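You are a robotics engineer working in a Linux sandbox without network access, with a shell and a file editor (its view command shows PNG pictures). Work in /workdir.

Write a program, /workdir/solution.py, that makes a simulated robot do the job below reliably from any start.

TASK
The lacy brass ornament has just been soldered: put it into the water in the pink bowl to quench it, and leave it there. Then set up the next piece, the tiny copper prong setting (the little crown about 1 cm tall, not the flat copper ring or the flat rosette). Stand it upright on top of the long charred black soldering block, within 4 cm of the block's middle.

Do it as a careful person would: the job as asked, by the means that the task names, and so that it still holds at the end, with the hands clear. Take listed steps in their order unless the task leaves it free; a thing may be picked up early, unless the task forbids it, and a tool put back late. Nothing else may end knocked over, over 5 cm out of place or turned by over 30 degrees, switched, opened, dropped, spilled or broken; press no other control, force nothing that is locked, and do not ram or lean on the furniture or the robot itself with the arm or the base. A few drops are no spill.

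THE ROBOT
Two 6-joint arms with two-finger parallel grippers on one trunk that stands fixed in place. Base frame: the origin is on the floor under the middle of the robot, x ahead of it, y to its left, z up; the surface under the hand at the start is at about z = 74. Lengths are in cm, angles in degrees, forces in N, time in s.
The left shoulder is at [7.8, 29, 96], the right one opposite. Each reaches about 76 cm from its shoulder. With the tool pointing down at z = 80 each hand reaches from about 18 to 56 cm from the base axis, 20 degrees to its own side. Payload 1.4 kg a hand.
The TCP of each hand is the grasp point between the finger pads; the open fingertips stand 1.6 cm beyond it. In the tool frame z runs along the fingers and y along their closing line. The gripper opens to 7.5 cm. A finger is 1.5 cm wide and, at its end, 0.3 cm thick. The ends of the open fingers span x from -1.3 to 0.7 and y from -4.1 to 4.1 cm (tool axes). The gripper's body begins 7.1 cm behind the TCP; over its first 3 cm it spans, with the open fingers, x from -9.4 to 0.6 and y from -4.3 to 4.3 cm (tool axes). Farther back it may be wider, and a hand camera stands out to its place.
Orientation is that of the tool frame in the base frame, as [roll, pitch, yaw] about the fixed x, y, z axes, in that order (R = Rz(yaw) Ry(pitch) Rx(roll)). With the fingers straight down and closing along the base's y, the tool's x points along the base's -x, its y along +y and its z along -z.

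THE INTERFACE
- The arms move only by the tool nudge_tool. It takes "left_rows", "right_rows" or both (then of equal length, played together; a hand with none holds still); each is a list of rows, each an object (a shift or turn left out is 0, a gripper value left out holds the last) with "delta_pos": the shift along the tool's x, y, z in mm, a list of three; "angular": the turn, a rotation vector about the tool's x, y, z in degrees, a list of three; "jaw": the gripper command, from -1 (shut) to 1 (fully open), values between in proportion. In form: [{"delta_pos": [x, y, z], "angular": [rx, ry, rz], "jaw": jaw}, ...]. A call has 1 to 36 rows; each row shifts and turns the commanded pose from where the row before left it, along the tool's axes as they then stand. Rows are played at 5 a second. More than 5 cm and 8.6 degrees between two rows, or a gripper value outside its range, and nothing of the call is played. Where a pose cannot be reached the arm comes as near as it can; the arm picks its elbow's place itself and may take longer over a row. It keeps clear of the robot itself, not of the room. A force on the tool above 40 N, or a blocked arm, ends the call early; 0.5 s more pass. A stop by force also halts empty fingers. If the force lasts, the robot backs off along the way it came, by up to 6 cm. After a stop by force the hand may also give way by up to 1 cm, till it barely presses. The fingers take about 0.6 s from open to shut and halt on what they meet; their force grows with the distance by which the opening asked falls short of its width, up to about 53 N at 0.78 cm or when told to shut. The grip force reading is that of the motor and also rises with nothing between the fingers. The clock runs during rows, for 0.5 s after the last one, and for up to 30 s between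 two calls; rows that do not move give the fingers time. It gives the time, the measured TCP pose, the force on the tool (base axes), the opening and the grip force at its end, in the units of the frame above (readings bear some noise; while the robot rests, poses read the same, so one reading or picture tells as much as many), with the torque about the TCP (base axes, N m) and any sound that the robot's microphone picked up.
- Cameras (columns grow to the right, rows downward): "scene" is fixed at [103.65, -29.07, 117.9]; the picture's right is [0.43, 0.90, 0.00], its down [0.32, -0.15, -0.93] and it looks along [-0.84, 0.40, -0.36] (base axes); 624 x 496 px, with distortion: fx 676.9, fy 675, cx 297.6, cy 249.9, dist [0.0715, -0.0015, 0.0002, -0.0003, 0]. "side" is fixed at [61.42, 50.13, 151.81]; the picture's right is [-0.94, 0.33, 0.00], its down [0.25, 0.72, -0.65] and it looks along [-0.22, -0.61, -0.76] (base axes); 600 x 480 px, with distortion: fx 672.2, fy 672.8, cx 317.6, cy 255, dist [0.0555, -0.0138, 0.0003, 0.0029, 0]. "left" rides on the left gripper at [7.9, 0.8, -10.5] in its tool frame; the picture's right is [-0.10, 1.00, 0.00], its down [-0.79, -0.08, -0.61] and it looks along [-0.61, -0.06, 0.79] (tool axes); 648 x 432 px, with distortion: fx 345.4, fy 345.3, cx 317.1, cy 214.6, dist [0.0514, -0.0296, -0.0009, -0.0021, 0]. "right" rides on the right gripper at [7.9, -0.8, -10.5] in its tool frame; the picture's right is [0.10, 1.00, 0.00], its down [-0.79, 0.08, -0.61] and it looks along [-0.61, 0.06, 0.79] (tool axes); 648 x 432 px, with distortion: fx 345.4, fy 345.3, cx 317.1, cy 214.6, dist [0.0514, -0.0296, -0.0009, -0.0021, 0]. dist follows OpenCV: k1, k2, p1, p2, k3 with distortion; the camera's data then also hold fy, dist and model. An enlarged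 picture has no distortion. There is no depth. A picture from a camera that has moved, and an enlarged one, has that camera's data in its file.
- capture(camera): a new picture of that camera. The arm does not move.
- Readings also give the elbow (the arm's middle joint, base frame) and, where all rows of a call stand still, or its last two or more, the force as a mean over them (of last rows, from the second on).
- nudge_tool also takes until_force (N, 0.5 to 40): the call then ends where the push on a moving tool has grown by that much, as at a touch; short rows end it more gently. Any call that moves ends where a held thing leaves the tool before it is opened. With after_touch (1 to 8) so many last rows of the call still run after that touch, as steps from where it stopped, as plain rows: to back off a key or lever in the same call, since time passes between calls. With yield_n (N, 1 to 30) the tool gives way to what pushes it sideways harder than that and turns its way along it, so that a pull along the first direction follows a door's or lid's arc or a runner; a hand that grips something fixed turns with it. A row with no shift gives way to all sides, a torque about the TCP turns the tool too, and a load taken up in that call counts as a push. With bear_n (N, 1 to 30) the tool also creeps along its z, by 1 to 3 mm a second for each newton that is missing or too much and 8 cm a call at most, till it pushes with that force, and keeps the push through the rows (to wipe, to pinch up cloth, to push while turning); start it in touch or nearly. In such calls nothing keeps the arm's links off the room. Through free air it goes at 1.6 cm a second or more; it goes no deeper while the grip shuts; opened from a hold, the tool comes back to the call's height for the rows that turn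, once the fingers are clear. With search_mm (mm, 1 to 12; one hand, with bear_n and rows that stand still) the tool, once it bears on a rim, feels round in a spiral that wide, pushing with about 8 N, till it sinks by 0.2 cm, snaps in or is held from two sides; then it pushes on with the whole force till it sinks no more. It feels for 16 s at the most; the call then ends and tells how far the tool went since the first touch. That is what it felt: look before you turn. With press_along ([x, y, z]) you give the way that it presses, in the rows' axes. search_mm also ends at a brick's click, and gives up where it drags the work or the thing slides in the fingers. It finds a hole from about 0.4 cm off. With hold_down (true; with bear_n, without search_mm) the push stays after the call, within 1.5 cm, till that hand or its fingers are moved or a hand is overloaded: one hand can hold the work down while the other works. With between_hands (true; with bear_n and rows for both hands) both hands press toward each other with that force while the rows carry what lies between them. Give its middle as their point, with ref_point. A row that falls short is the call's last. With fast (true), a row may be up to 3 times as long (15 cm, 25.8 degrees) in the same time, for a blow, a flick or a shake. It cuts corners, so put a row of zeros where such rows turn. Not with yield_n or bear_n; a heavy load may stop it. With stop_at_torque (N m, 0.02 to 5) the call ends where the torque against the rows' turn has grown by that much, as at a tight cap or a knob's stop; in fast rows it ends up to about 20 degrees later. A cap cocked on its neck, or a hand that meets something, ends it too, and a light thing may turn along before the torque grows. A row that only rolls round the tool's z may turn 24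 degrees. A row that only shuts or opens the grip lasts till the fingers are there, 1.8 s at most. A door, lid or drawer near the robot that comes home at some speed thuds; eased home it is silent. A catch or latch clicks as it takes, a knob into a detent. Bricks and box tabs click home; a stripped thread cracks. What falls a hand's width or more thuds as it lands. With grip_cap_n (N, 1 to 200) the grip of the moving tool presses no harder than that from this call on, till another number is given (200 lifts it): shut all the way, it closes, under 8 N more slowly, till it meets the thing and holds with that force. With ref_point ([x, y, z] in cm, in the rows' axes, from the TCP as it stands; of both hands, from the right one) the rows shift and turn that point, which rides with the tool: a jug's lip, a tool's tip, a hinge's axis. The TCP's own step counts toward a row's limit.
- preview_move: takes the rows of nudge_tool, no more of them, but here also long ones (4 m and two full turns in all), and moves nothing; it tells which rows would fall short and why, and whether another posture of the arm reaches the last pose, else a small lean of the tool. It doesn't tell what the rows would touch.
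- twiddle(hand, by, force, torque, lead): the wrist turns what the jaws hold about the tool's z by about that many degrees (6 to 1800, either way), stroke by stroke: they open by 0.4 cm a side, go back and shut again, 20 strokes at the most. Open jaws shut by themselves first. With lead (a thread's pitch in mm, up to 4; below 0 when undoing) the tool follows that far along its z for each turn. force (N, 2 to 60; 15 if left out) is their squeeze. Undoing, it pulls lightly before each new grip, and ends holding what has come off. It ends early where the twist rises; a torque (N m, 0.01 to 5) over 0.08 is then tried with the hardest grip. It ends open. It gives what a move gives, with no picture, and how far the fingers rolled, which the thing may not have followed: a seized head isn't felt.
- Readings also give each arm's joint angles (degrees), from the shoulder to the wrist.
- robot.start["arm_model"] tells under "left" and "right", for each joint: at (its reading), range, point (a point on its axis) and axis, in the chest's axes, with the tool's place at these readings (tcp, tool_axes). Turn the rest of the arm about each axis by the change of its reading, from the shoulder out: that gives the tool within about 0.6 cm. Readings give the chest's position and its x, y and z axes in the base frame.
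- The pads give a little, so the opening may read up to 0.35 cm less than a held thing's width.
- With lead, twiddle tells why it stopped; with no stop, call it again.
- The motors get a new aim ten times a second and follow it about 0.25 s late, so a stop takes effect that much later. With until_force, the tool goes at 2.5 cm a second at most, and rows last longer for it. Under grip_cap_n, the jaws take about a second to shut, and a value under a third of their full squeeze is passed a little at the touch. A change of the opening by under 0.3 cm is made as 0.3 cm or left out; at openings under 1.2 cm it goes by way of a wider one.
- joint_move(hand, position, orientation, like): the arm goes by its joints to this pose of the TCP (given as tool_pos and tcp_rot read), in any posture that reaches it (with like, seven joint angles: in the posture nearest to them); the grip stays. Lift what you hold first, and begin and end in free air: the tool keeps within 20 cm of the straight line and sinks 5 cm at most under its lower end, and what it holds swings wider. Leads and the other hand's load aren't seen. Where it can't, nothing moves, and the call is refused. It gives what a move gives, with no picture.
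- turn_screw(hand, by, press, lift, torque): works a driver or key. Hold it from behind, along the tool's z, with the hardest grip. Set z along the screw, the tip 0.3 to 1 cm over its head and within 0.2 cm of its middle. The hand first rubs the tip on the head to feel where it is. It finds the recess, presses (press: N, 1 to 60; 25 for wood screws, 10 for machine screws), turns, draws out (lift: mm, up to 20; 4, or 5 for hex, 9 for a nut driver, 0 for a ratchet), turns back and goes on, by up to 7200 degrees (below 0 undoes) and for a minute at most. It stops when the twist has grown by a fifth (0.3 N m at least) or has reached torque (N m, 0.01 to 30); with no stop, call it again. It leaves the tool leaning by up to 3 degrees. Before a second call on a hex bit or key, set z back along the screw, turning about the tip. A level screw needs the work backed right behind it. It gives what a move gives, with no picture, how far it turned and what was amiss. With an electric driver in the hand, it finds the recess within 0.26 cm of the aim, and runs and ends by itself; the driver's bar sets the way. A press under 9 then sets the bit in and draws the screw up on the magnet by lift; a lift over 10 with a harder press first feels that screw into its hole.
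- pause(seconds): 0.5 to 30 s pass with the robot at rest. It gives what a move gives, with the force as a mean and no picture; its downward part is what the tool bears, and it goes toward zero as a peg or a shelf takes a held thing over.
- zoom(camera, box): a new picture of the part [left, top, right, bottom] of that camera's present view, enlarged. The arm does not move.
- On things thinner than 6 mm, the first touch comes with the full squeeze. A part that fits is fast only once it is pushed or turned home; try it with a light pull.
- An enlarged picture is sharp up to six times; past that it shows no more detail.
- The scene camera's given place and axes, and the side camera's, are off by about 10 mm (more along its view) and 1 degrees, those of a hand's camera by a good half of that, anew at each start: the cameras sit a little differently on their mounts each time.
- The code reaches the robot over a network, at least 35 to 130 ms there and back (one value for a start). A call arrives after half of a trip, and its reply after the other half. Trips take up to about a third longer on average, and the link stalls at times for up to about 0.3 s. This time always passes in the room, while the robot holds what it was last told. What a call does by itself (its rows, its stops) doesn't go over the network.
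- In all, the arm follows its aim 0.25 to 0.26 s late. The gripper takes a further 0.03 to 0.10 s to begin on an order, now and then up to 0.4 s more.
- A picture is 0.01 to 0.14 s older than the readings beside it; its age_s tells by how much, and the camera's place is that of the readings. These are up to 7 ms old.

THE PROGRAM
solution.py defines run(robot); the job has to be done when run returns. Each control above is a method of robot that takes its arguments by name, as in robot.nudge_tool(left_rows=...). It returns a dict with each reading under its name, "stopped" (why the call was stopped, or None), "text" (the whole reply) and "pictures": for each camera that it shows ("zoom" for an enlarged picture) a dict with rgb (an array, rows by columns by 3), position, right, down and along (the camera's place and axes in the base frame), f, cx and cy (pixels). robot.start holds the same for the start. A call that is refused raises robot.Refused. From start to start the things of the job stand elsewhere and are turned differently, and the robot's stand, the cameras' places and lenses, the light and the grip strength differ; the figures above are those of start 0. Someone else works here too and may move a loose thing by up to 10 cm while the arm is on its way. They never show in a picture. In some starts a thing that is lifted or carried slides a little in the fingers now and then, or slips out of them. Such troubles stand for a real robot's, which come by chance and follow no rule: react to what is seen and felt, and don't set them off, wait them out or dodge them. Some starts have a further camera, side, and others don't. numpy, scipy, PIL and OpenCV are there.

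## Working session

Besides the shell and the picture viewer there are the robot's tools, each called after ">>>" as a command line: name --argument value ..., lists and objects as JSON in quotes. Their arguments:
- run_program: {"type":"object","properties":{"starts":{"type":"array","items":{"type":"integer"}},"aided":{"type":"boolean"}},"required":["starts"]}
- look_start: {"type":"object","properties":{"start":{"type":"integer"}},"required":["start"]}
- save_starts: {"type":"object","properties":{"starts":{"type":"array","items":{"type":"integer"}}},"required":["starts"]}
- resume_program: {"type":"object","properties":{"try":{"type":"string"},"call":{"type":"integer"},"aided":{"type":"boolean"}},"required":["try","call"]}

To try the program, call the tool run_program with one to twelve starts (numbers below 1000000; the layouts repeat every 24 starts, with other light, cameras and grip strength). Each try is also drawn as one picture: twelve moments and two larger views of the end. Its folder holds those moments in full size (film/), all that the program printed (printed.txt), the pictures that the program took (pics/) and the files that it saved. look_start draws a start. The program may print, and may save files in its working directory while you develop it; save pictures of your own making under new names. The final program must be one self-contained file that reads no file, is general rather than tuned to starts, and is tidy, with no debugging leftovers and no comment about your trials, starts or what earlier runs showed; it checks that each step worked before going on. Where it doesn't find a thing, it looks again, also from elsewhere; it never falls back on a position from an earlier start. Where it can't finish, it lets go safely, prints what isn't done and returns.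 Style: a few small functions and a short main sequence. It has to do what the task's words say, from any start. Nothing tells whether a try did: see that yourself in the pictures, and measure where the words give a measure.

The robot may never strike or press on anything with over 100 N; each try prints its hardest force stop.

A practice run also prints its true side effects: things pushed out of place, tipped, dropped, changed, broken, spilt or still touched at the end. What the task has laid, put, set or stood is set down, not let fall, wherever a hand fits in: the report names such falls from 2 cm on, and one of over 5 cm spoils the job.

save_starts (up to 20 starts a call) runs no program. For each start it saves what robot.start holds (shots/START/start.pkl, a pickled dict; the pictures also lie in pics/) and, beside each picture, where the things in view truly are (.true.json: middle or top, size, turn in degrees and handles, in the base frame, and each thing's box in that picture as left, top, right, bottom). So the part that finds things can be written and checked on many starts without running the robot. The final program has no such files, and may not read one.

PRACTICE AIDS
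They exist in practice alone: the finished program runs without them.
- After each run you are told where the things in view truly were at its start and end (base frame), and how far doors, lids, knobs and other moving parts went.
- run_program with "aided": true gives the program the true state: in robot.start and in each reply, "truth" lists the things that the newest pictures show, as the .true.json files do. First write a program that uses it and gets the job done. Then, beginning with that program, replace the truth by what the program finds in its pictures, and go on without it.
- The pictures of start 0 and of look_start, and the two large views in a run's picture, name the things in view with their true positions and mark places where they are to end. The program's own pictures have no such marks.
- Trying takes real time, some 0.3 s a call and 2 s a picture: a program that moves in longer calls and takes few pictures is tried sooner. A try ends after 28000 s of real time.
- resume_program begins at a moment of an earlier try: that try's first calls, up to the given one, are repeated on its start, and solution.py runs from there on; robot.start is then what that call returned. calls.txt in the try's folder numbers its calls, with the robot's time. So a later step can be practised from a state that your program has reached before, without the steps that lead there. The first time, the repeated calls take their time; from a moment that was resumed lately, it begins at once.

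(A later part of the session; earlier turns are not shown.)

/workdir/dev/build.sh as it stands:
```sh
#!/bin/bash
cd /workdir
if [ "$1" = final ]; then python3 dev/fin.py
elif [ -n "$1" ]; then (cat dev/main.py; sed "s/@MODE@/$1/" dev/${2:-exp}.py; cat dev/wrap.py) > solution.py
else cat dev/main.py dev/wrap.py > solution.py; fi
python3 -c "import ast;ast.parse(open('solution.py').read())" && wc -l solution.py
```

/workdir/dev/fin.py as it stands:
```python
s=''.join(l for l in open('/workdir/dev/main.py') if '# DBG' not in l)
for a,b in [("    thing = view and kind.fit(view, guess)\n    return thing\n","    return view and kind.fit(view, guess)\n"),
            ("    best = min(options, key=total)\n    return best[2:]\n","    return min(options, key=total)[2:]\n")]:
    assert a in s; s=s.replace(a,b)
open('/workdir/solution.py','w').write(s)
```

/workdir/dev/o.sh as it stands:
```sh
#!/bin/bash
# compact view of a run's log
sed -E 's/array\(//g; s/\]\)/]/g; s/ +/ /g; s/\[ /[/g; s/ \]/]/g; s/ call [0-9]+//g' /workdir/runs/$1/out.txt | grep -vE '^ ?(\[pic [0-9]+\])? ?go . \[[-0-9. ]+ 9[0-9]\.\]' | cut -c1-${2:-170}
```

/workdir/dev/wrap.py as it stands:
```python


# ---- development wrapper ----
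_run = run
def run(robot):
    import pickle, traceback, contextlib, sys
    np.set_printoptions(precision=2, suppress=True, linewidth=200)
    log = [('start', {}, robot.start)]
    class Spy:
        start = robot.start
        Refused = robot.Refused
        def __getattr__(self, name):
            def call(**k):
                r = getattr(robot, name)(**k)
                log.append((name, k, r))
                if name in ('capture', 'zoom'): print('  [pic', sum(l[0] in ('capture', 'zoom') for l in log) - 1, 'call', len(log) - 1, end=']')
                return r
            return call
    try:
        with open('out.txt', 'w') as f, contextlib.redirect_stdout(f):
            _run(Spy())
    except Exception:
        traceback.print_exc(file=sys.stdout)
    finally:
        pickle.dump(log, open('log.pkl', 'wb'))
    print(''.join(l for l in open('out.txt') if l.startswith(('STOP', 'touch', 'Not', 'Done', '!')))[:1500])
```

View /workdir/dev/a.png

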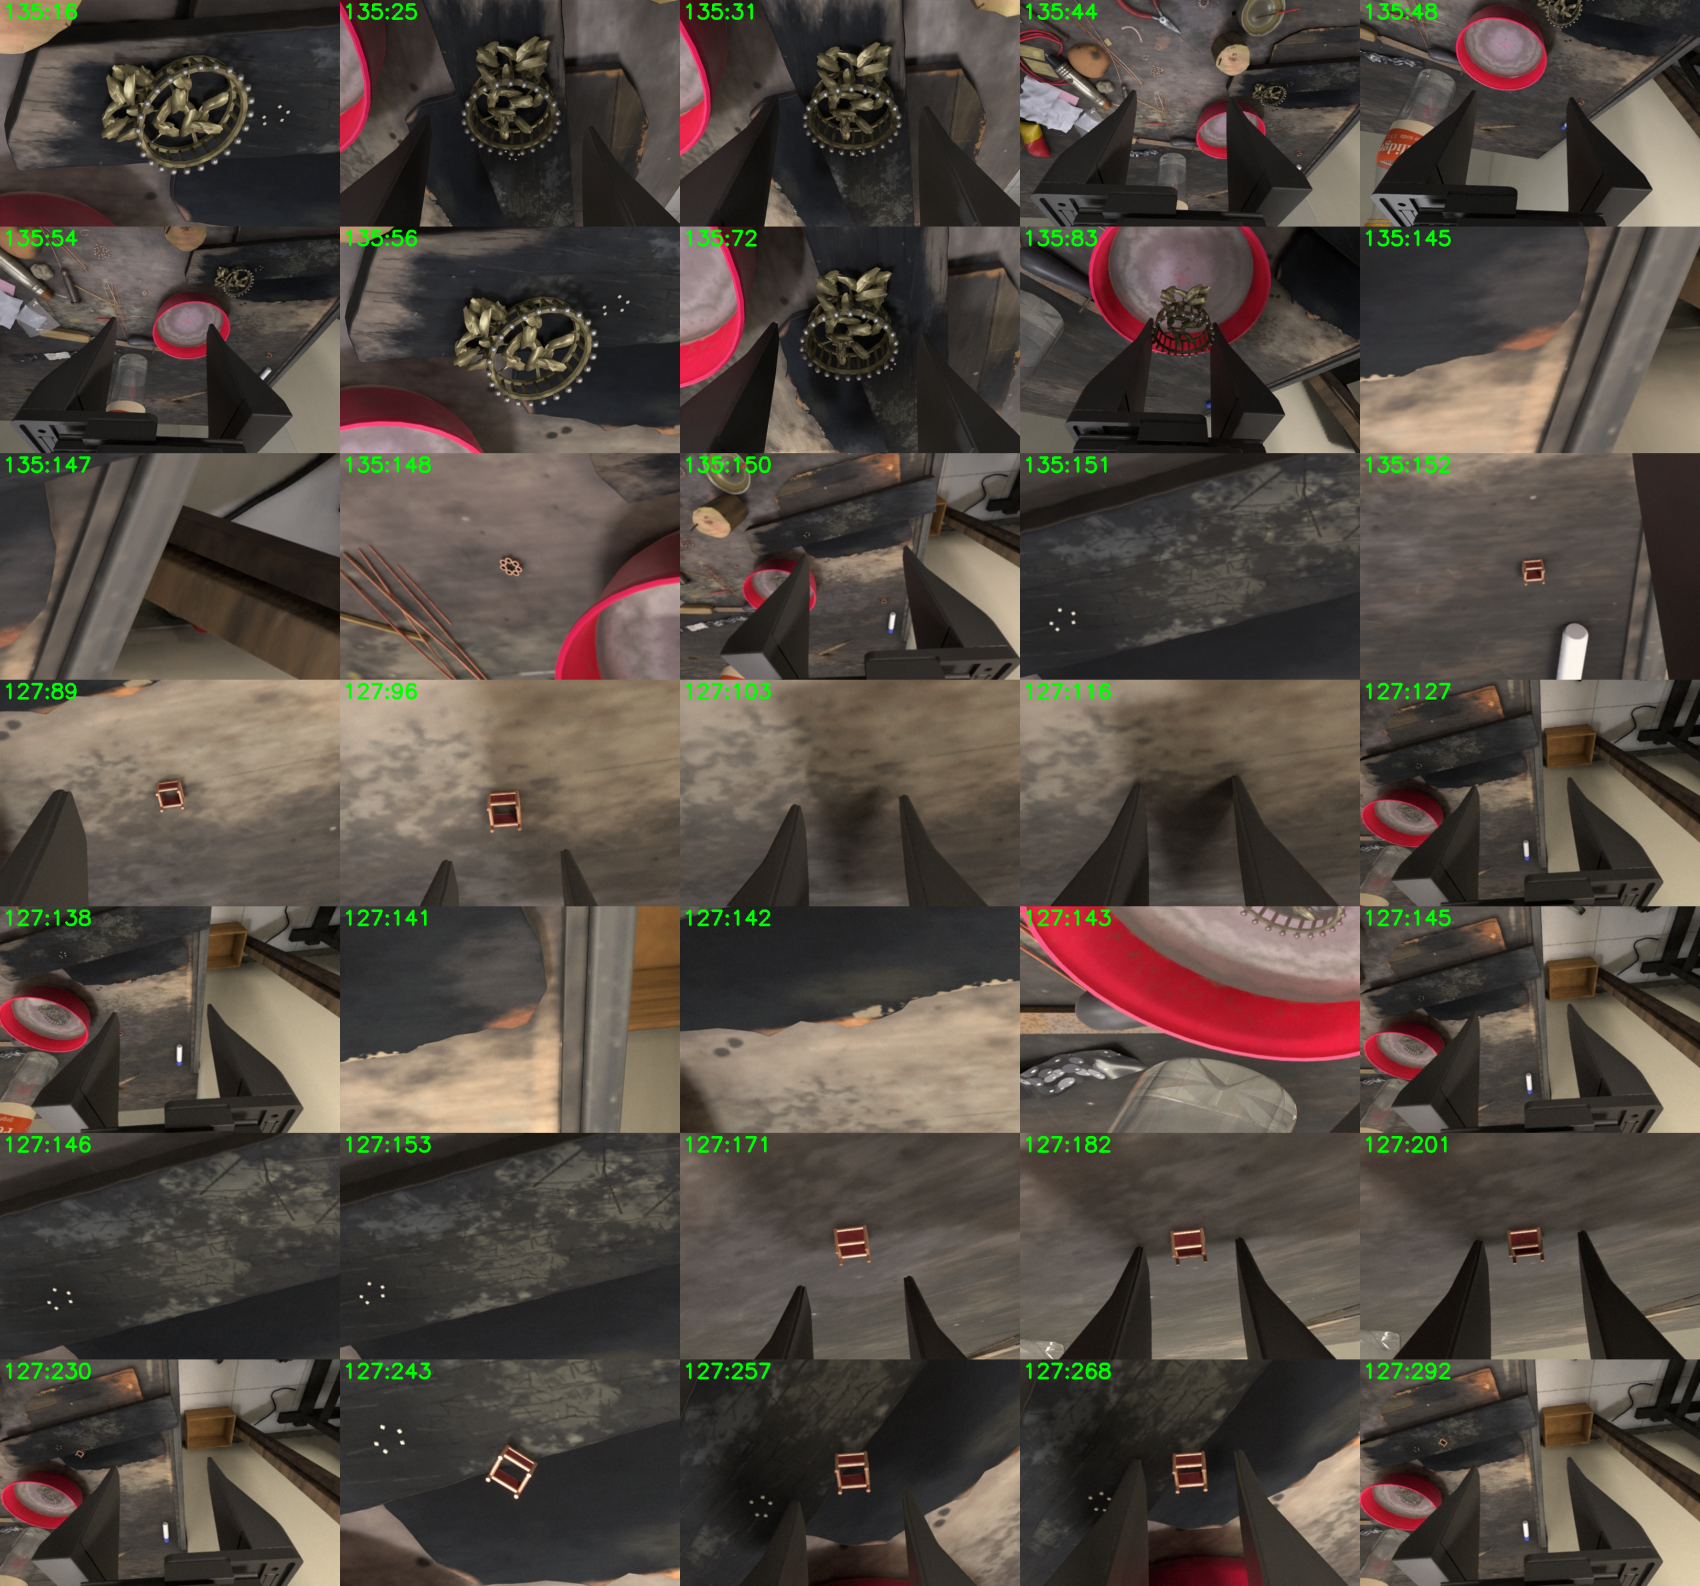

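```bash
cd /workdir; dev/build.sh
```

```text
936 solution.py
```

>>> run_program --starts '[127,135]' --aided true

```text
start 127: the program ran to its end; ended at 223 s after 182 calls; force stops 0; side effects: none; picture: runs/036_start127/film.png
truly, at the start (base frame, cm): brass filigree ornament middle [35.4, -9.1, 78.2], turned -90.0 degrees; pink quench bowl middle [49.0, -13.0, 76.8], turned -90.0 degrees; copper prong setting middle [49.3, 4.1, 74.4], turned 86.0 degrees; charred soldering block middle [33.6, 1.8, 76.1], turned -90.0 degrees; round wooden block middle [30.3, -17.5, 78.1], turned -90.0 degrees; flux brush middle [23.7, -11.4, 76.8], turned -91.0 degrees; sooted clay tile middle [28.9, 2.4, 74.4], turned -90.0 degrees; flux dish middle [23.9, -13.6, 75.5], turned -90.0 degrees; copper halo ring middle [23.5, -22.8, 74.1], turned -90.0 degrees; steel binding wire middle [29.0, -26.0, 74.0], turned -90.0 degrees; broken black tile middle [38.7, 4.8, 74.4], turned -90.0 degrees; jump ring middle [31.5, -30.2, 74.0], turned -90.0 degrees; tiny copper rosette middle [43.5, -23.1, 74.1], turned -90.0 degrees; chain nose pliers handle middle [23.4, -31.7, 74.5], turned to 0.0 degrees (shut 0.0, open 35.0); chain nose pliers middle [26.2, -31.6, 74.5], turned -90.0 degrees; bent wire snippet middle [33.9, -32.7, 74.0], turned -90.0 degrees
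truly, at the end (base frame, cm): brass filigree ornament middle [48.7, -13.2, 75.3], turned -152.0 degrees; pink quench bowl middle [49.0, -13.0, 76.8], turned -90.0 degrees; copper prong setting middle [34.1, 2.1, 77.8], turned 43.0 degrees; charred soldering block middle [33.7, 1.8, 76.1], turned -90.0 degrees; chain nose pliers middle [26.2, -31.6, 74.5], turned -90.0 degrees; broken black tile middle [38.7, 4.8, 74.4], turned -90.0 degrees; chain nose pliers handle middle [23.4, -31.7, 74.5], turned to 0.0 degrees (shut 0.0, open 35.0); bent copper strip middle [29.6, -34.9, 74.0], turned -90.0 degrees; solder chip middle [35.2, -3.5, 77.4], turned 21.0 degrees; jump ring middle [31.5, -30.2, 74.0], turned -90.0 degrees; solder chip middle [35.6, -3.6, 77.4], turned -90.0 degrees; solder chip middle [35.0, -4.0, 77.4], turned 58.0 degrees; sooted clay tile middle [28.9, 2.4, 74.4], turned -90.0 degrees; solder chip middle [35.8, -4.3, 77.4], turned -53.0 degrees; brass square middle [31.6, -39.4, 74.0], turned -90.0 degrees; solder chip middle [35.5, -4.4, 77.4], turned -16.0 degrees
truly, parts that move: chain nose pliers handle turns from 0 (shut) to 35 (open) degrees: 0 at the start, 0 to 0 on the way, 0 at the end; blue lined tool drawer slides from 0 (shut) to 330 (open) mm: 0 at the start, 0 to 0 on the way, 0 at the end; steel tweezers leaf turns from 0 (shut) to 5 (open) degrees: -0 at the start, -0 to -0 on the way, -0 at the end
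STOP stopped in row 5 (right hand): the held thing left the tool; the commanded pose is now the measured one
! the ornament slipped out of the fingers
Done: the ornament lies in the water and the crown stands on the block.

start 135: the program ran to its end; ended at 235 s after 188 calls; force stops 0; side effects: none; picture: runs/036_start135/film.png
truly, at the start (base frame, cm): brass filigree ornament middle [35.4, 0.9, 78.2], turned -90.0 degrees; pink quench bowl middle [49.0, -3.0, 76.8], turned -90.0 degrees; copper prong setting middle [59.3, 21.4, 74.4], turned -179.0 degrees; charred soldering block middle [33.6, 11.8, 76.1], turned -90.0 degrees; round wooden block middle [30.3, -7.5, 78.1], turned -90.0 degrees; flux brush middle [23.7, -1.4, 76.8], turned -91.0 degrees; flux dish middle [23.9, -3.6, 75.5], turned -90.0 degrees; sooted clay tile middle [28.9, 12.4, 74.4], turned -90.0 degrees; copper halo ring middle [23.5, -12.8, 74.1], turned -90.0 degrees; steel binding wire middle [29.0, -16.0, 74.0], turned -90.0 degrees; broken black tile middle [38.7, 14.8, 74.4], turned -90.0 degrees; chain nose pliers handle middle [23.4, -21.7, 74.5], turned to 0.0 degrees (shut 0.0, open 35.0); jump ring middle [31.5, -20.2, 74.0], turned -90.0 degrees; chain nose pliers middle [26.2, -21.6, 74.5], turned -90.0 degrees; bent copper strip middle [29.6, -24.9, 74.0], turned -90.0 degrees; tiny copper rosette middle [43.5, -13.1, 74.1], turned -90.0 degrees
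truly, at the end (base frame, cm): brass filigree ornament middle [48.8, -3.4, 75.3], turned -143.0 degrees; pink quench bowl middle [49.0, -3.0, 76.8], turned -90.0 degrees; copper prong setting middle [33.6, 11.7, 77.8], turned 148.0 degrees; charred soldering block middle [33.6, 11.8, 76.1], turned -90.0 degrees; solder chip middle [35.2, 6.5, 77.4], turned 21.0 degrees; solder chip middle [35.6, 6.4, 77.4], turned -90.0 degrees; solder chip middle [35.0, 6.0, 77.4], turned 58.0 degrees; solder chip middle [35.8, 5.7, 77.4], turned -53.0 degrees; sooted clay tile middle [28.9, 12.4, 74.4], turned -90.0 degrees; clay crucible middle [35.5, -33.2, 75.4], turned -98.0 degrees; rusty chasing punch middle [29.4, -39.2, 74.6], turned -90.0 degrees; fine copper wire middle [29.2, -33.3, 74.0], turned -90.0 degrees; broken black tile middle [38.7, 14.8, 74.4], turned -90.0 degrees; bright copper wire middle [31.2, -31.4, 74.2], turned -90.0 degrees; thick copper wire middle [32.2, -31.9, 74.1], turned -90.0 degrees; fine copper wire middle [30.1, -38.9, 74.0], turned -90.0 degrees
truly, parts that move: chain nose pliers handle turns from 0 (shut) to 35 (open) degrees: 0 at the start, 0 to 0 on the way, 0 at the end; blue lined tool drawer slides from 0 (shut) to 330 (open) mm: 0 at the start, 0 to 0 on the way, 0 at the end
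! the crown is gone from its place
Done: the ornament lies in the water and the crown stands on the block.
```

```bash
cd /workdir; dev/build.sh final; cmp solution.py dev/final_v3.py && echo restored; dev/o.sh 036_start135 150 | head -32; echo; dev/o.sh 036_start127 150 | grep -n -E "grip|!|STOP|lower|choose|seen crown.*\(" | tail -42
```

```text
895 solution.py
restored
 [pic 4]survey right [8.32 -0.55 -10.69] [-2.37 -2.31 -0.44] 1378 bowl 1.5563129 [48.83 -3.5 79.6]
 block 0.9599217 [34.08 8.19 77.4] 99.0
 lace [0.18 0.22 0.24 0.24 0.24]
 [pic 5] [pic 6] beads 0.45
 seen ornament guess [35.62 1. 77.4] ([35.3 , 1.48, 78.26], [1.35, 11.72, -18.1], -96, [-0., -0., 1.])
 choose 0.5 [84 10] 2.4 crowding 0.0
 go r [35.26 1.05 84.51] err [-0.04 0.57 0.22] 0.7
 [pic 7] beads 0.45
 seen ornament guess [35.3 1.48 78.26] ([35.61, 1.19, 78.25], [0.39, -0.43, -6.48], -95, [-0., 0., 1.])
 go r [35.62 1.19 82.] err [0.13 -0.06 0.06] 0.8
 [pic 8] beads 0.44
 seen ornament guess [35.61 1.19 78.25] ([35.55, 1.25, 78.2], [-0.2 , 0.12, -3.86], -95, [0. , -0.01, 1.])
 go r [35.57 1.26 80.25] err [-0.04 -0.05 -0.] 0.8
 [pic 9] beads 0.45
 seen ornament guess [35.55 1.25 78.2] ([35.52, 1.28, 78.18], [-0.01, 0.08, -2.07], -95, [0. , -0.01, 1.])
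 go r [35.54 1.29 80.23] err [-0.01 -0.08 0.02] 1
 lower [80.25 79.92 79.39 79.05 78.65 78.43] err [-0.04 -0.02 0.] lag 0.0
 [pic 10] beads 0.46
 seen ornament guess [35.52 1.28 78.18] ([35.48, 1.38, 78.14], [-0.02, 0.11, -0.28], -95, [-0.01, -0.01, 1.])
 grip 4.75
 go r [35.44 1.2 82.89] err [-0.07 0.01 -0.19] 0.7
 choose 0.0 [31.75 9.39] 0.0 crowding 0.0
 go r [48.83 -3.5 82.89] err [0.25 0.04 0.33] 0.7
 [pic 11] bowl 0.8806713 [49.17 -3.33 79.6]
 go r [49.17 -3.33 77.09] err [0.11 0.01 0.31] 0.8
 lower [77.4 76.96 76.6 76.07 75.77 75.33 75.26 75.18 75.05 75.03] err [0.15 0.06 2.08] lag 1.23
 go r [49.37 -3.31 83.1] err [0.01 -0.04 -0.06] 0.7
 [pic 16]survey right [8.35 -0.56 -10.73] [-2.43 -2.43 -0.72] 1502 bowl 1.4864986 [48.26 -3.53 80.17]
 block 1.020814 [33.59 11.03 77.38] 99.0
 lace [0.37 0.61 0.68 0.66 0.65]
 [pic 21]survey left [8.29 0.2 -10.1] [0.12 -4.35 0.63] 1153 bowl 1.53839 [49.17 -1.83 79.6]
 block 1.0250363 [33.7 12.18 77.4] 100.50000000000001

6: choose 0.2 [84 10] 2.5 crowding 0.0
17: lower [80.69 80.3 79.87 79.42 79.04 78.82] err [-0.04 0.04 0.02] lag -0.03
20: grip 4.77
22: choose 0.0 [22.8 9.08] 0.0 crowding 0.0
23:STOP stopped in row 5 (right hand): the held thing left the tool; the commanded pose is now the measured one
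24:! the ornament slipped out of the fingers
30: choose 0.4 [76 10] 2.3 crowding 0.0
41: lower [80.61 80.35 79.92 79.49 79.07 78.81] err [-0.02 0.01 -0.02] lag 0.05
44: grip 4.77
46: choose 0.0 [22.54 8.95] 0.0 crowding 0.0
50: lower [77.26 76.9 76.58 76.15 75.63 75.59 75.51 75.47 75.44] err [0.01 -0.07 2.55] lag 1.38
60: seen crown guess [49. 2.88 74.45] ([49.07, 2.91, 74.41], [15.2 , -7.42, -22.19], -6, [0., -0., 1.])
61: choose 1.0 [352 10] 2.2 crowding 0.0
64: seen crown guess [49.07 2.91 74.41] ([49.23, 3.06, 74.9], [0.9 , 0.44, -7.15], -3, [0., -0., 1.])
65: choose 0.3 [356 10] 1.7 crowding 0.0
68: seen crown guess [49.23 3.06 74.9] ([49.35, 3.13, 74.91], [0.88, -0.09, -6.66], -4, [0., -0., 1.])
71: seen crown guess [49.35 3.13 74.91] ([49.3 , 3.08, 74.73], [-0.06, -0.09, -3.93], -4, [0., -0., 1.])
74: seen crown guess [49.3 3.08 74.73] ([49.13, 3.01, 75.], [-0.04, -0.16, -1.58], -4, [0., -0., 1.])
76: lower [76.58 76.58 76.54 76.53 76.44 76.21 75.23 75.14 75.08 75.04 74.99] err [-0.05 0.07 1.57] lag 2.41
78: seen crown guess [49.13 3.01 75.] ([49.02, 2.97, 74.87], [-0.06, -0.12, -0.25], -5, [0., -0., 1.])
79: grip 1.06
81: choose 0.0 [-47.29 10.] 0.0 crowding 0.0
84: lower [79.94 79.55 79.17 78.84 78.47 78.44 78.41 78.33 78.32] err [0.07 -0.05 5.46] lag 1.58
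89: seen crown guess [33.44 0.5 77.83] ([34.01, 0.82, 77.86], [0.31, -9.7 , -18.3], 44, [0., 0., 1.])
90: choose 0.8 [316 10] 0.9 crowding 0.0
93: seen crown guess [34.01 0.82 77.86] ([33.24, 0.64, 78.4], [-0.39, -0.18, -5.17], 43, [0., 0., 1.])
95: seen crown guess [33.24 0.64 78.4] ([34.07, 0.91, 77.98], [-0.07, -9.21, -18.41], 44, [0., 0., 1.])
```

```bash
cd /workdir; sed -n 31,45p runs/035_start135/calls.txt | tr '\n' ';'; echo; sed -n 200,230p runs/035_start127/calls.txt | tr '\n' ';'; ls runs/035_start127/film
```

```text
31 41.5 s nudge_tool;32 43.5 s nudge_tool;33 45.0 s nudge_tool;34 48.2 s nudge_tool;35 49.0 s nudge_tool;36 50.6 s nudge_tool;37 50.7 s capture;38 52.3 s nudge_tool;39 52.3 s capture;40 53.9 s nudge_tool;41 54.0 s capture;42 55.6 s nudge_tool;43 55.7 s capture;44 56.9 s nudge_tool;45 56.9 s capture;
200 227.9 s nudge_tool;201 229.7 s nudge_tool;202 229.7 s capture;203 231.1 s nudge_tool;204 231.2 s capture;205 232.5 s nudge_tool;206 233.3 s nudge_tool;207 233.3 s capture;208 234.9 s nudge_tool;209 235.0 s capture;210 236.2 s nudge_tool;211 236.3 s capture;212 241.0 s capture;213 241.1 s zoom;214 242.1 s zoom;215 245.6 s nudge_tool;216 246.3 s nudge_tool;217 247.1 s nudge_tool;218 247.1 s zoom;219 252.5 s nudge_tool;220 252.5 s zoom;221 254.2 s nudge_tool;222 254.9 s nudge_tool;223 255.7 s nudge_tool;224 255.7 s zoom;225 257.6 s nudge_tool;226 258.3 s nudge_tool;227 258.4 s zoom;228 260.2 s nudge_tool;229 260.9 s nudge_tool;230 261.7 s nudge_tool;00_0s.png
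01_25s.png
02_47s.png
03_71s.png
04_95s.png
05_115s.png
06_138s.png
07_163s.png
08_192s.png
09_241s.png
10_286s.png
11_320s.png
```

```bash
cd /workdir; echo 135; sed -n 22,37p runs/035_start135/calls.txt | tr '\n' ';'; echo; echo 127; sed -n 170,202p runs/035_start127/calls.txt | tr '\n' ';'
cat > solution.py <<'E'
def run(robot):
    s = robot.start
    print({k: s.get(k) for k in ("clock", "stopped", "left_tool_pos", "left_gripper_width", "right_tool_pos", "right_gripper_width")})
E
```

```text
135
22 30.2 s zoom;23 31.9 s nudge_tool;24 32.6 s nudge_tool;25 33.4 s nudge_tool;26 34.2 s nudge_tool;27 34.3 s zoom;28 38.3 s nudge_tool;29 39.3 s nudge_tool;30 40.7 s nudge_tool;31 41.5 s nudge_tool;32 43.5 s nudge_tool;33 45.0 s nudge_tool;34 48.2 s nudge_tool;35 49.0 s nudge_tool;36 50.6 s nudge_tool;37 50.7 s capture;
127
170 195.3 s nudge_tool;171 196.1 s nudge_tool;172 196.8 s nudge_tool;173 197.6 s nudge_tool;174 198.3 s nudge_tool;175 199.1 s nudge_tool;176 199.1 s zoom;177 203.1 s nudge_tool;178 204.1 s nudge_tool;179 205.4 s nudge_tool;180 206.3 s nudge_tool;181 210.2 s nudge_tool;182 211.1 s nudge_tool;183 211.9 s nudge_tool;184 212.6 s nudge_tool;185 213.3 s nudge_tool;186 214.1 s nudge_tool;187 214.8 s nudge_tool;188 215.6 s nudge_tool;189 216.4 s nudge_tool;190 217.1 s nudge_tool;191 217.8 s nudge_tool;192 218.6 s nudge_tool;193 219.3 s nudge_tool;194 220.1 s nudge_tool;195 221.7 s nudge_tool;196 222.7 s nudge_tool;197 223.7 s nudge_tool;198 224.4 s nudge_tool;199 227.2 s nudge_tool;200 227.9 s nudge_tool;201 229.7 s nudge_tool;202 229.7 s capture;
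```

>>> resume_program --try "035_start135" --call 32

```text
start 135: the program ran to its end; ended at 44 s after 0 calls; force stops 0; side effects: none; picture: runs/037_start135/film.png
truly, at the start (base frame, cm): brass filigree ornament middle [35.4, 0.9, 78.2], turned -90.0 degrees; pink quench bowl middle [49.0, -3.0, 76.8], turned -90.0 degrees; copper prong setting middle [59.3, 21.4, 74.4], turned -179.0 degrees; charred soldering block middle [33.6, 11.8, 76.1], turned -90.0 degrees; round wooden block middle [30.3, -7.5, 78.1], turned -90.0 degrees; flux brush middle [23.7, -1.4, 76.8], turned -91.0 degrees; flux dish middle [23.9, -3.6, 75.5], turned -90.0 degrees; sooted clay tile middle [28.9, 12.4, 74.4], turned -90.0 degrees; copper halo ring middle [23.5, -12.8, 74.1], turned -90.0 degrees; steel binding wire middle [29.0, -16.0, 74.0], turned -90.0 degrees; broken black tile middle [38.7, 14.8, 74.4], turned -90.0 degrees; chain nose pliers handle middle [23.4, -21.7, 74.5], turned to 0.0 degrees (shut 0.0, open 35.0); jump ring middle [31.5, -20.2, 74.0], turned -90.0 degrees; chain nose pliers middle [26.2, -21.6, 74.5], turned -90.0 degrees; bent copper strip middle [29.6, -24.9, 74.0], turned -90.0 degrees; tiny copper rosette middle [43.5, -13.1, 74.1], turned -90.0 degrees
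truly, at the end (base frame, cm): brass filigree ornament middle [37.4, 2.0, 78.2], turned -96.0 degrees; pink quench bowl middle [49.0, -3.0, 76.8], turned -90.0 degrees; copper prong setting middle [59.3, 21.4, 74.4], turned -179.0 degrees; charred soldering block middle [33.6, 11.8, 76.1], turned -90.0 degrees; round wooden block middle [30.3, -7.5, 78.1], turned -90.0 degrees; flux brush middle [23.7, -1.4, 76.8], turned -91.0 degrees; broken black tile middle [38.7, 14.8, 74.4], turned -90.0 degrees; flux dish middle [23.9, -3.6, 75.5], turned -90.0 degrees; tiny copper rosette middle [43.5, -13.1, 74.1], turned -90.0 degrees; sooted clay tile middle [28.9, 12.4, 74.4], turned -90.0 degrees; blue lined tool drawer middle [39.5, -6.2, 67.2], slid to 0.0 (shut 0.0, open 33.0); steel binding wire middle [29.0, -16.0, 74.0], turned -90.0 degrees; fine copper wire middle [44.7, -18.0, 74.0], turned -90.0 degrees; copper halo ring middle [23.5, -12.8, 74.1], turned -90.0 degrees; fine copper wire middle [47.0, -18.1, 74.1], turned -90.0 degrees; thick copper wire middle [48.1, -18.7, 74.2], turned -90.0 degrees
truly, parts that move: chain nose pliers handle turns from 0 (shut) to 35 (open) degrees: 0 at the start, 0 to 0 on the way, 0 at the end; blue lined tool drawer slides from 0 (shut) to 330 (open) mm: 0 at the start, 0 to 0 on the way, 0 at the end
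{'clock': 43.5, 'stopped': 'stopped in row 5 (right hand): the held thing left the tool; the commanded pose is now the measured one', 'left_tool_pos': [27.96, 34.06, 98.16], 'left_gripper_width': 7.49, 'right_tool_pos': [38.54, 0.36, 85.02], 'right_gripper_width': 3.08}
```

>>> resume_program --try "035_start127" --call 194

```text
start 127: the program ran to its end; ended at 220 s after 0 calls; force stops 0; side effects: solder block is still touched; setting is still touched; picture: runs/038_start127/film.png
truly, at the start (base frame, cm): brass filigree ornament middle [35.4, -9.1, 78.2], turned -90.0 degrees; pink quench bowl middle [49.0, -13.0, 76.8], turned -90.0 degrees; copper prong setting middle [49.3, 4.1, 74.4], turned 86.0 degrees; charred soldering block middle [33.6, 1.8, 76.1], turned -90.0 degrees; round wooden block middle [30.3, -17.5, 78.1], turned -90.0 degrees; flux brush middle [23.7, -11.4, 76.8], turned -91.0 degrees; sooted clay tile middle [28.9, 2.4, 74.4], turned -90.0 degrees; flux dish middle [23.9, -13.6, 75.5], turned -90.0 degrees; copper halo ring middle [23.5, -22.8, 74.1], turned -90.0 degrees; steel binding wire middle [29.0, -26.0, 74.0], turned -90.0 degrees; broken black tile middle [38.7, 4.8, 74.4], turned -90.0 degrees; jump ring middle [31.5, -30.2, 74.0], turned -90.0 degrees; tiny copper rosette middle [43.5, -23.1, 74.1], turned -90.0 degrees; chain nose pliers handle middle [23.4, -31.7, 74.5], turned to 0.0 degrees (shut 0.0, open 35.0); chain nose pliers middle [26.2, -31.6, 74.5], turned -90.0 degrees; bent wire snippet middle [33.9, -32.7, 74.0], turned -90.0 degrees
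truly, at the end (base frame, cm): brass filigree ornament middle [48.7, -12.9, 75.3], turned -151.0 degrees; pink quench bowl middle [49.0, -13.0, 76.8], turned -90.0 degrees; copper prong setting middle [36.9, -0.2, 77.8], turned 45.0 degrees; charred soldering block middle [33.7, 1.7, 76.1], turned -90.0 degrees; broken black tile middle [38.7, 4.8, 74.4], turned -90.0 degrees; sooted clay tile middle [28.9, 2.4, 74.4], turned -90.0 degrees; flux brush middle [23.7, -11.4, 76.8], turned -91.0 degrees; round wooden block middle [30.3, -17.5, 78.1], turned -90.0 degrees; flux dish middle [23.9, -13.6, 75.5], turned -90.0 degrees; blue lined tool drawer middle [39.5, -16.2, 67.2], slid to 0.0 (shut 0.0, open 33.0); chain nose pliers middle [26.2, -31.6, 74.5], turned -90.0 degrees; bent copper strip middle [29.6, -34.9, 74.0], turned -90.0 degrees; chain nose pliers handle middle [23.4, -31.7, 74.5], turned to 0.0 degrees (shut 0.0, open 35.0); jump ring middle [31.5, -30.2, 74.0], turned -90.0 degrees; tiny copper rosette middle [43.5, -23.1, 74.1], turned -90.0 degrees; brass square middle [31.6, -39.4, 74.0], turned -90.0 degrees
truly, parts that move: chain nose pliers handle turns from 0 (shut) to 35 (open) degrees: 0 at the start, 0 to 0 on the way, 0 at the end; blue lined tool drawer slides from 0 (shut) to 330 (open) mm: 0 at the start, 0 to 0 on the way, 0 at the end; steel tweezers leaf turns from 0 (shut) to 5 (open) degrees: -0 at the start, -0 to -0 on the way, -0 at the end
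{'clock': 220.1, 'stopped': None, 'left_tool_pos': [35.05, -1.01, 80.48], 'left_gripper_width': 1.08, 'right_tool_pos': [28.22, -33.9, 98.17], 'right_gripper_width': 7.47}
```

```bash
cd /workdir; dev/build.sh final; cmp solution.py dev/final_v3.py && echo restored
```

```text
895 solution.py
restored
```

```bash
cd /workdir; cat > solution.py <<'E'
def run(robot):
    s = robot.start
    print({k: s.get(k) for k in ("clock", "stopped", "left_tool_pos", "left_tcp_rot", "left_gripper_width", "left_joint angles", "left_ft_force")})
E
```

```text
(no output)
```

>>> resume_program --try "035_start127" --call 178

```text
start 127: the program ran to its end; ended at 204 s after 0 calls; force stops 0; side effects: setting is still touched; picture: runs/039_start127/film.png
truly, at the start (base frame, cm): brass filigree ornament middle [35.4, -9.1, 78.2], turned -90.0 degrees; pink quench bowl middle [49.0, -13.0, 76.8], turned -90.0 degrees; copper prong setting middle [49.3, 4.1, 74.4], turned 86.0 degrees; charred soldering block middle [33.6, 1.8, 76.1], turned -90.0 degrees; round wooden block middle [30.3, -17.5, 78.1], turned -90.0 degrees; flux brush middle [23.7, -11.4, 76.8], turned -91.0 degrees; sooted clay tile middle [28.9, 2.4, 74.4], turned -90.0 degrees; flux dish middle [23.9, -13.6, 75.5], turned -90.0 degrees; copper halo ring middle [23.5, -22.8, 74.1], turned -90.0 degrees; steel binding wire middle [29.0, -26.0, 74.0], turned -90.0 degrees; broken black tile middle [38.7, 4.8, 74.4], turned -90.0 degrees; jump ring middle [31.5, -30.2, 74.0], turned -90.0 degrees; tiny copper rosette middle [43.5, -23.1, 74.1], turned -90.0 degrees; chain nose pliers handle middle [23.4, -31.7, 74.5], turned to 0.0 degrees (shut 0.0, open 35.0); chain nose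 pliers middle [26.2, -31.6, 74.5], turned -90.0 degrees; bent wire snippet middle [33.9, -32.7, 74.0], turned -90.0 degrees
truly, at the end (base frame, cm): brass filigree ornament middle [48.7, -12.9, 75.3], turned -151.0 degrees; pink quench bowl middle [49.0, -13.0, 76.8], turned -90.0 degrees; copper prong setting middle [57.7, -1.1, 74.5], turned 59.0 degrees; charred soldering block middle [33.6, 1.8, 76.1], turned -90.0 degrees; blue capped marker middle [68.9, 13.8, 74.7], turned -92.0 degrees; broken black tile middle [38.7, 4.8, 74.4], turned -90.0 degrees; marker cap middle [72.6, 13.7, 74.7], turned -92.0 degrees; black pin vice middle [58.0, -22.1, 75.2], turned -90.0 degrees; chain nose pliers middle [26.2, -31.6, 74.5], turned -90.0 degrees; bent copper strip middle [29.6, -34.9, 74.0], turned -90.0 degrees; chain nose pliers handle middle [23.4, -31.7, 74.5], turned to 0.0 degrees (shut 0.0, open 35.0); jump ring middle [31.5, -30.2, 74.0], turned -90.0 degrees; blue lined tool drawer middle [39.5, -16.2, 67.2], slid to 0.0 (shut 0.0, open 33.0); brass square middle [31.6, -39.4, 74.0], turned -90.0 degrees; bright copper wire middle [31.2, -41.4, 74.2], turned -90.0 degrees; bright copper wire middle [34.1, -38.9, 74.1], turned -90.0 degrees
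truly, parts that move: chain nose pliers handle turns from 0 (shut) to 35 (open) degrees: 0 at the start, 0 to 0 on the way, 0 at the end; blue lined tool drawer slides from 0 (shut) to 330 (open) mm: 0 at the start, 0 to 0 on the way, 0 at the end; steel tweezers leaf turns from 0 (shut) to 5 (open) degrees: -0 at the start, -0 to -0 on the way, -0 at the end
{'clock': 204.1, 'stopped': None, 'left_tool_pos': [56.81, -1.5, 77.05], 'left_tcp_rot': [-174.8, 42.0, 154.8], 'left_gripper_width': 1.08, 'left_joint angles': [31.1, 58.9, 0.0, 72.9, 6.0, 88.8, 4.4], 'left_ft_force': [-6.4, 2.3, 3.9]}
```

>>> resume_program --try "035_start127" --call 182

```text
start 127: the program ran to its end; ended at 211 s after 0 calls; force stops 0; side effects: setting is still touched; picture: runs/040_start127/film.png
truly, at the start (base frame, cm): brass filigree ornament middle [35.4, -9.1, 78.2], turned -90.0 degrees; pink quench bowl middle [49.0, -13.0, 76.8], turned -90.0 degrees; copper prong setting middle [49.3, 4.1, 74.4], turned 86.0 degrees; charred soldering block middle [33.6, 1.8, 76.1], turned -90.0 degrees; round wooden block middle [30.3, -17.5, 78.1], turned -90.0 degrees; flux brush middle [23.7, -11.4, 76.8], turned -91.0 degrees; sooted clay tile middle [28.9, 2.4, 74.4], turned -90.0 degrees; flux dish middle [23.9, -13.6, 75.5], turned -90.0 degrees; copper halo ring middle [23.5, -22.8, 74.1], turned -90.0 degrees; steel binding wire middle [29.0, -26.0, 74.0], turned -90.0 degrees; broken black tile middle [38.7, 4.8, 74.4], turned -90.0 degrees; jump ring middle [31.5, -30.2, 74.0], turned -90.0 degrees; tiny copper rosette middle [43.5, -23.1, 74.1], turned -90.0 degrees; chain nose pliers handle middle [23.4, -31.7, 74.5], turned to 0.0 degrees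 (shut 0.0, open 35.0); chain nose pliers middle [26.2, -31.6, 74.5], turned -90.0 degrees; bent wire snippet middle [33.9, -32.7, 74.0], turned -90.0 degrees
truly, at the end (base frame, cm): pink quench bowl middle [49.0, -13.0, 76.8], turned -90.0 degrees; copper prong setting middle [35.1, 1.6, 79.0], turned 45.0 degrees; charred soldering block middle [33.6, 1.8, 76.1], turned -90.0 degrees; broken black tile middle [38.7, 4.8, 74.4], turned -90.0 degrees; sooted clay tile middle [28.9, 2.4, 74.4], turned -90.0 degrees; flux brush middle [23.7, -11.4, 76.8], turned -91.0 degrees; flux dish middle [23.9, -13.6, 75.5], turned -90.0 degrees; round wooden block middle [30.3, -17.5, 78.1], turned -90.0 degrees; chain nose pliers middle [26.2, -31.6, 74.5], turned -90.0 degrees; bent copper strip middle [29.6, -34.9, 74.0], turned -90.0 degrees; chain nose pliers handle middle [23.4, -31.7, 74.5], turned to 0.0 degrees (shut 0.0, open 35.0); jump ring middle [31.5, -30.2, 74.0], turned -90.0 degrees; brass square middle [31.6, -39.4, 74.0], turned -90.0 degrees; bright copper wire middle [31.2, -41.4, 74.2], turned -90.0 degrees; bright copper wire middle [34.1, -38.9, 74.1], turned -90.0 degrees; steel binding wire middle [29.0, -26.0, 74.0], turned -90.0 degrees
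truly, parts that move: chain nose pliers handle turns from 0 (shut) to 35 (open) degrees: 0 at the start, 0 to 0 on the way, 0 at the end
{'clock': 211.1, 'stopped': None, 'left_tool_pos': [33.58, 0.68, 81.7], 'left_tcp_rot': [-175.9, 40.4, 139.8], 'left_gripper_width': 1.08, 'left_joint angles': [46.2, 18.7, 0.0, 131.3, -10.6, 89.8, 4.5], 'left_ft_force': [0.0, -1.0, 3.0]}
```

>>> resume_program --try "035_start127" --call 187

```text
start 127: the program ran to its end; ended at 215 s after 0 calls; force stops 0; side effects: solder block is still touched; setting is still touched; picture: runs/041_start127/film.png
truly, at the start (base frame, cm): brass filigree ornament middle [35.4, -9.1, 78.2], turned -90.0 degrees; pink quench bowl middle [49.0, -13.0, 76.8], turned -90.0 degrees; copper prong setting middle [49.3, 4.1, 74.4], turned 86.0 degrees; charred soldering block middle [33.6, 1.8, 76.1], turned -90.0 degrees; round wooden block middle [30.3, -17.5, 78.1], turned -90.0 degrees; flux brush middle [23.7, -11.4, 76.8], turned -91.0 degrees; sooted clay tile middle [28.9, 2.4, 74.4], turned -90.0 degrees; flux dish middle [23.9, -13.6, 75.5], turned -90.0 degrees; copper halo ring middle [23.5, -22.8, 74.1], turned -90.0 degrees; steel binding wire middle [29.0, -26.0, 74.0], turned -90.0 degrees; broken black tile middle [38.7, 4.8, 74.4], turned -90.0 degrees; jump ring middle [31.5, -30.2, 74.0], turned -90.0 degrees; tiny copper rosette middle [43.5, -23.1, 74.1], turned -90.0 degrees; chain nose pliers handle middle [23.4, -31.7, 74.5], turned to 0.0 degrees (shut 0.0, open 35.0); chain nose pliers middle [26.2, -31.6, 74.5], turned -90.0 degrees; bent wire snippet middle [33.9, -32.7, 74.0], turned -90.0 degrees
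truly, at the end (base frame, cm): pink quench bowl middle [49.0, -13.0, 76.8], turned -90.0 degrees; copper prong setting middle [35.3, 1.4, 77.8], turned 45.0 degrees; charred soldering block middle [33.6, 1.8, 76.1], turned -90.0 degrees; broken black tile middle [38.7, 4.8, 74.4], turned -90.0 degrees; sooted clay tile middle [28.9, 2.4, 74.4], turned -90.0 degrees; flux brush middle [23.7, -11.4, 76.8], turned -91.0 degrees; flux dish middle [23.9, -13.6, 75.5], turned -90.0 degrees; round wooden block middle [30.3, -17.5, 78.1], turned -90.0 degrees; chain nose pliers middle [26.2, -31.6, 74.5], turned -90.0 degrees; bent copper strip middle [29.6, -34.9, 74.0], turned -90.0 degrees; chain nose pliers handle middle [23.4, -31.7, 74.5], turned to 0.0 degrees (shut 0.0, open 35.0); jump ring middle [31.5, -30.2, 74.0], turned -90.0 degrees; brass square middle [31.6, -39.4, 74.0], turned -90.0 degrees; bright copper wire middle [31.2, -41.4, 74.2], turned -90.0 degrees; bright copper wire middle [34.1, -38.9, 74.1], turned -90.0 degrees; steel binding wire middle [29.0, -26.0, 74.0], turned -90.0 degrees
truly, parts that move: chain nose pliers handle turns from 0 (shut) to 35 (open) degrees: 0 at the start, 0 to 0 on the way, 0 at the end
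{'clock': 214.8, 'stopped': None, 'left_tool_pos': [33.74, 0.52, 80.4], 'left_tcp_rot': [-175.7, 41.7, 140.0], 'left_gripper_width': 1.08, 'left_joint angles': [46.2, 21.2, 0.0, 132.8, -16.0, 89.8, 4.6], 'left_ft_force': [-4.6, 3.5, 6.9]}
```

```bash
cd /workdir; dev/build.sh final; cmp solution.py dev/final_v3.py && echo restored
```

```text
895 solution.py
restored
```

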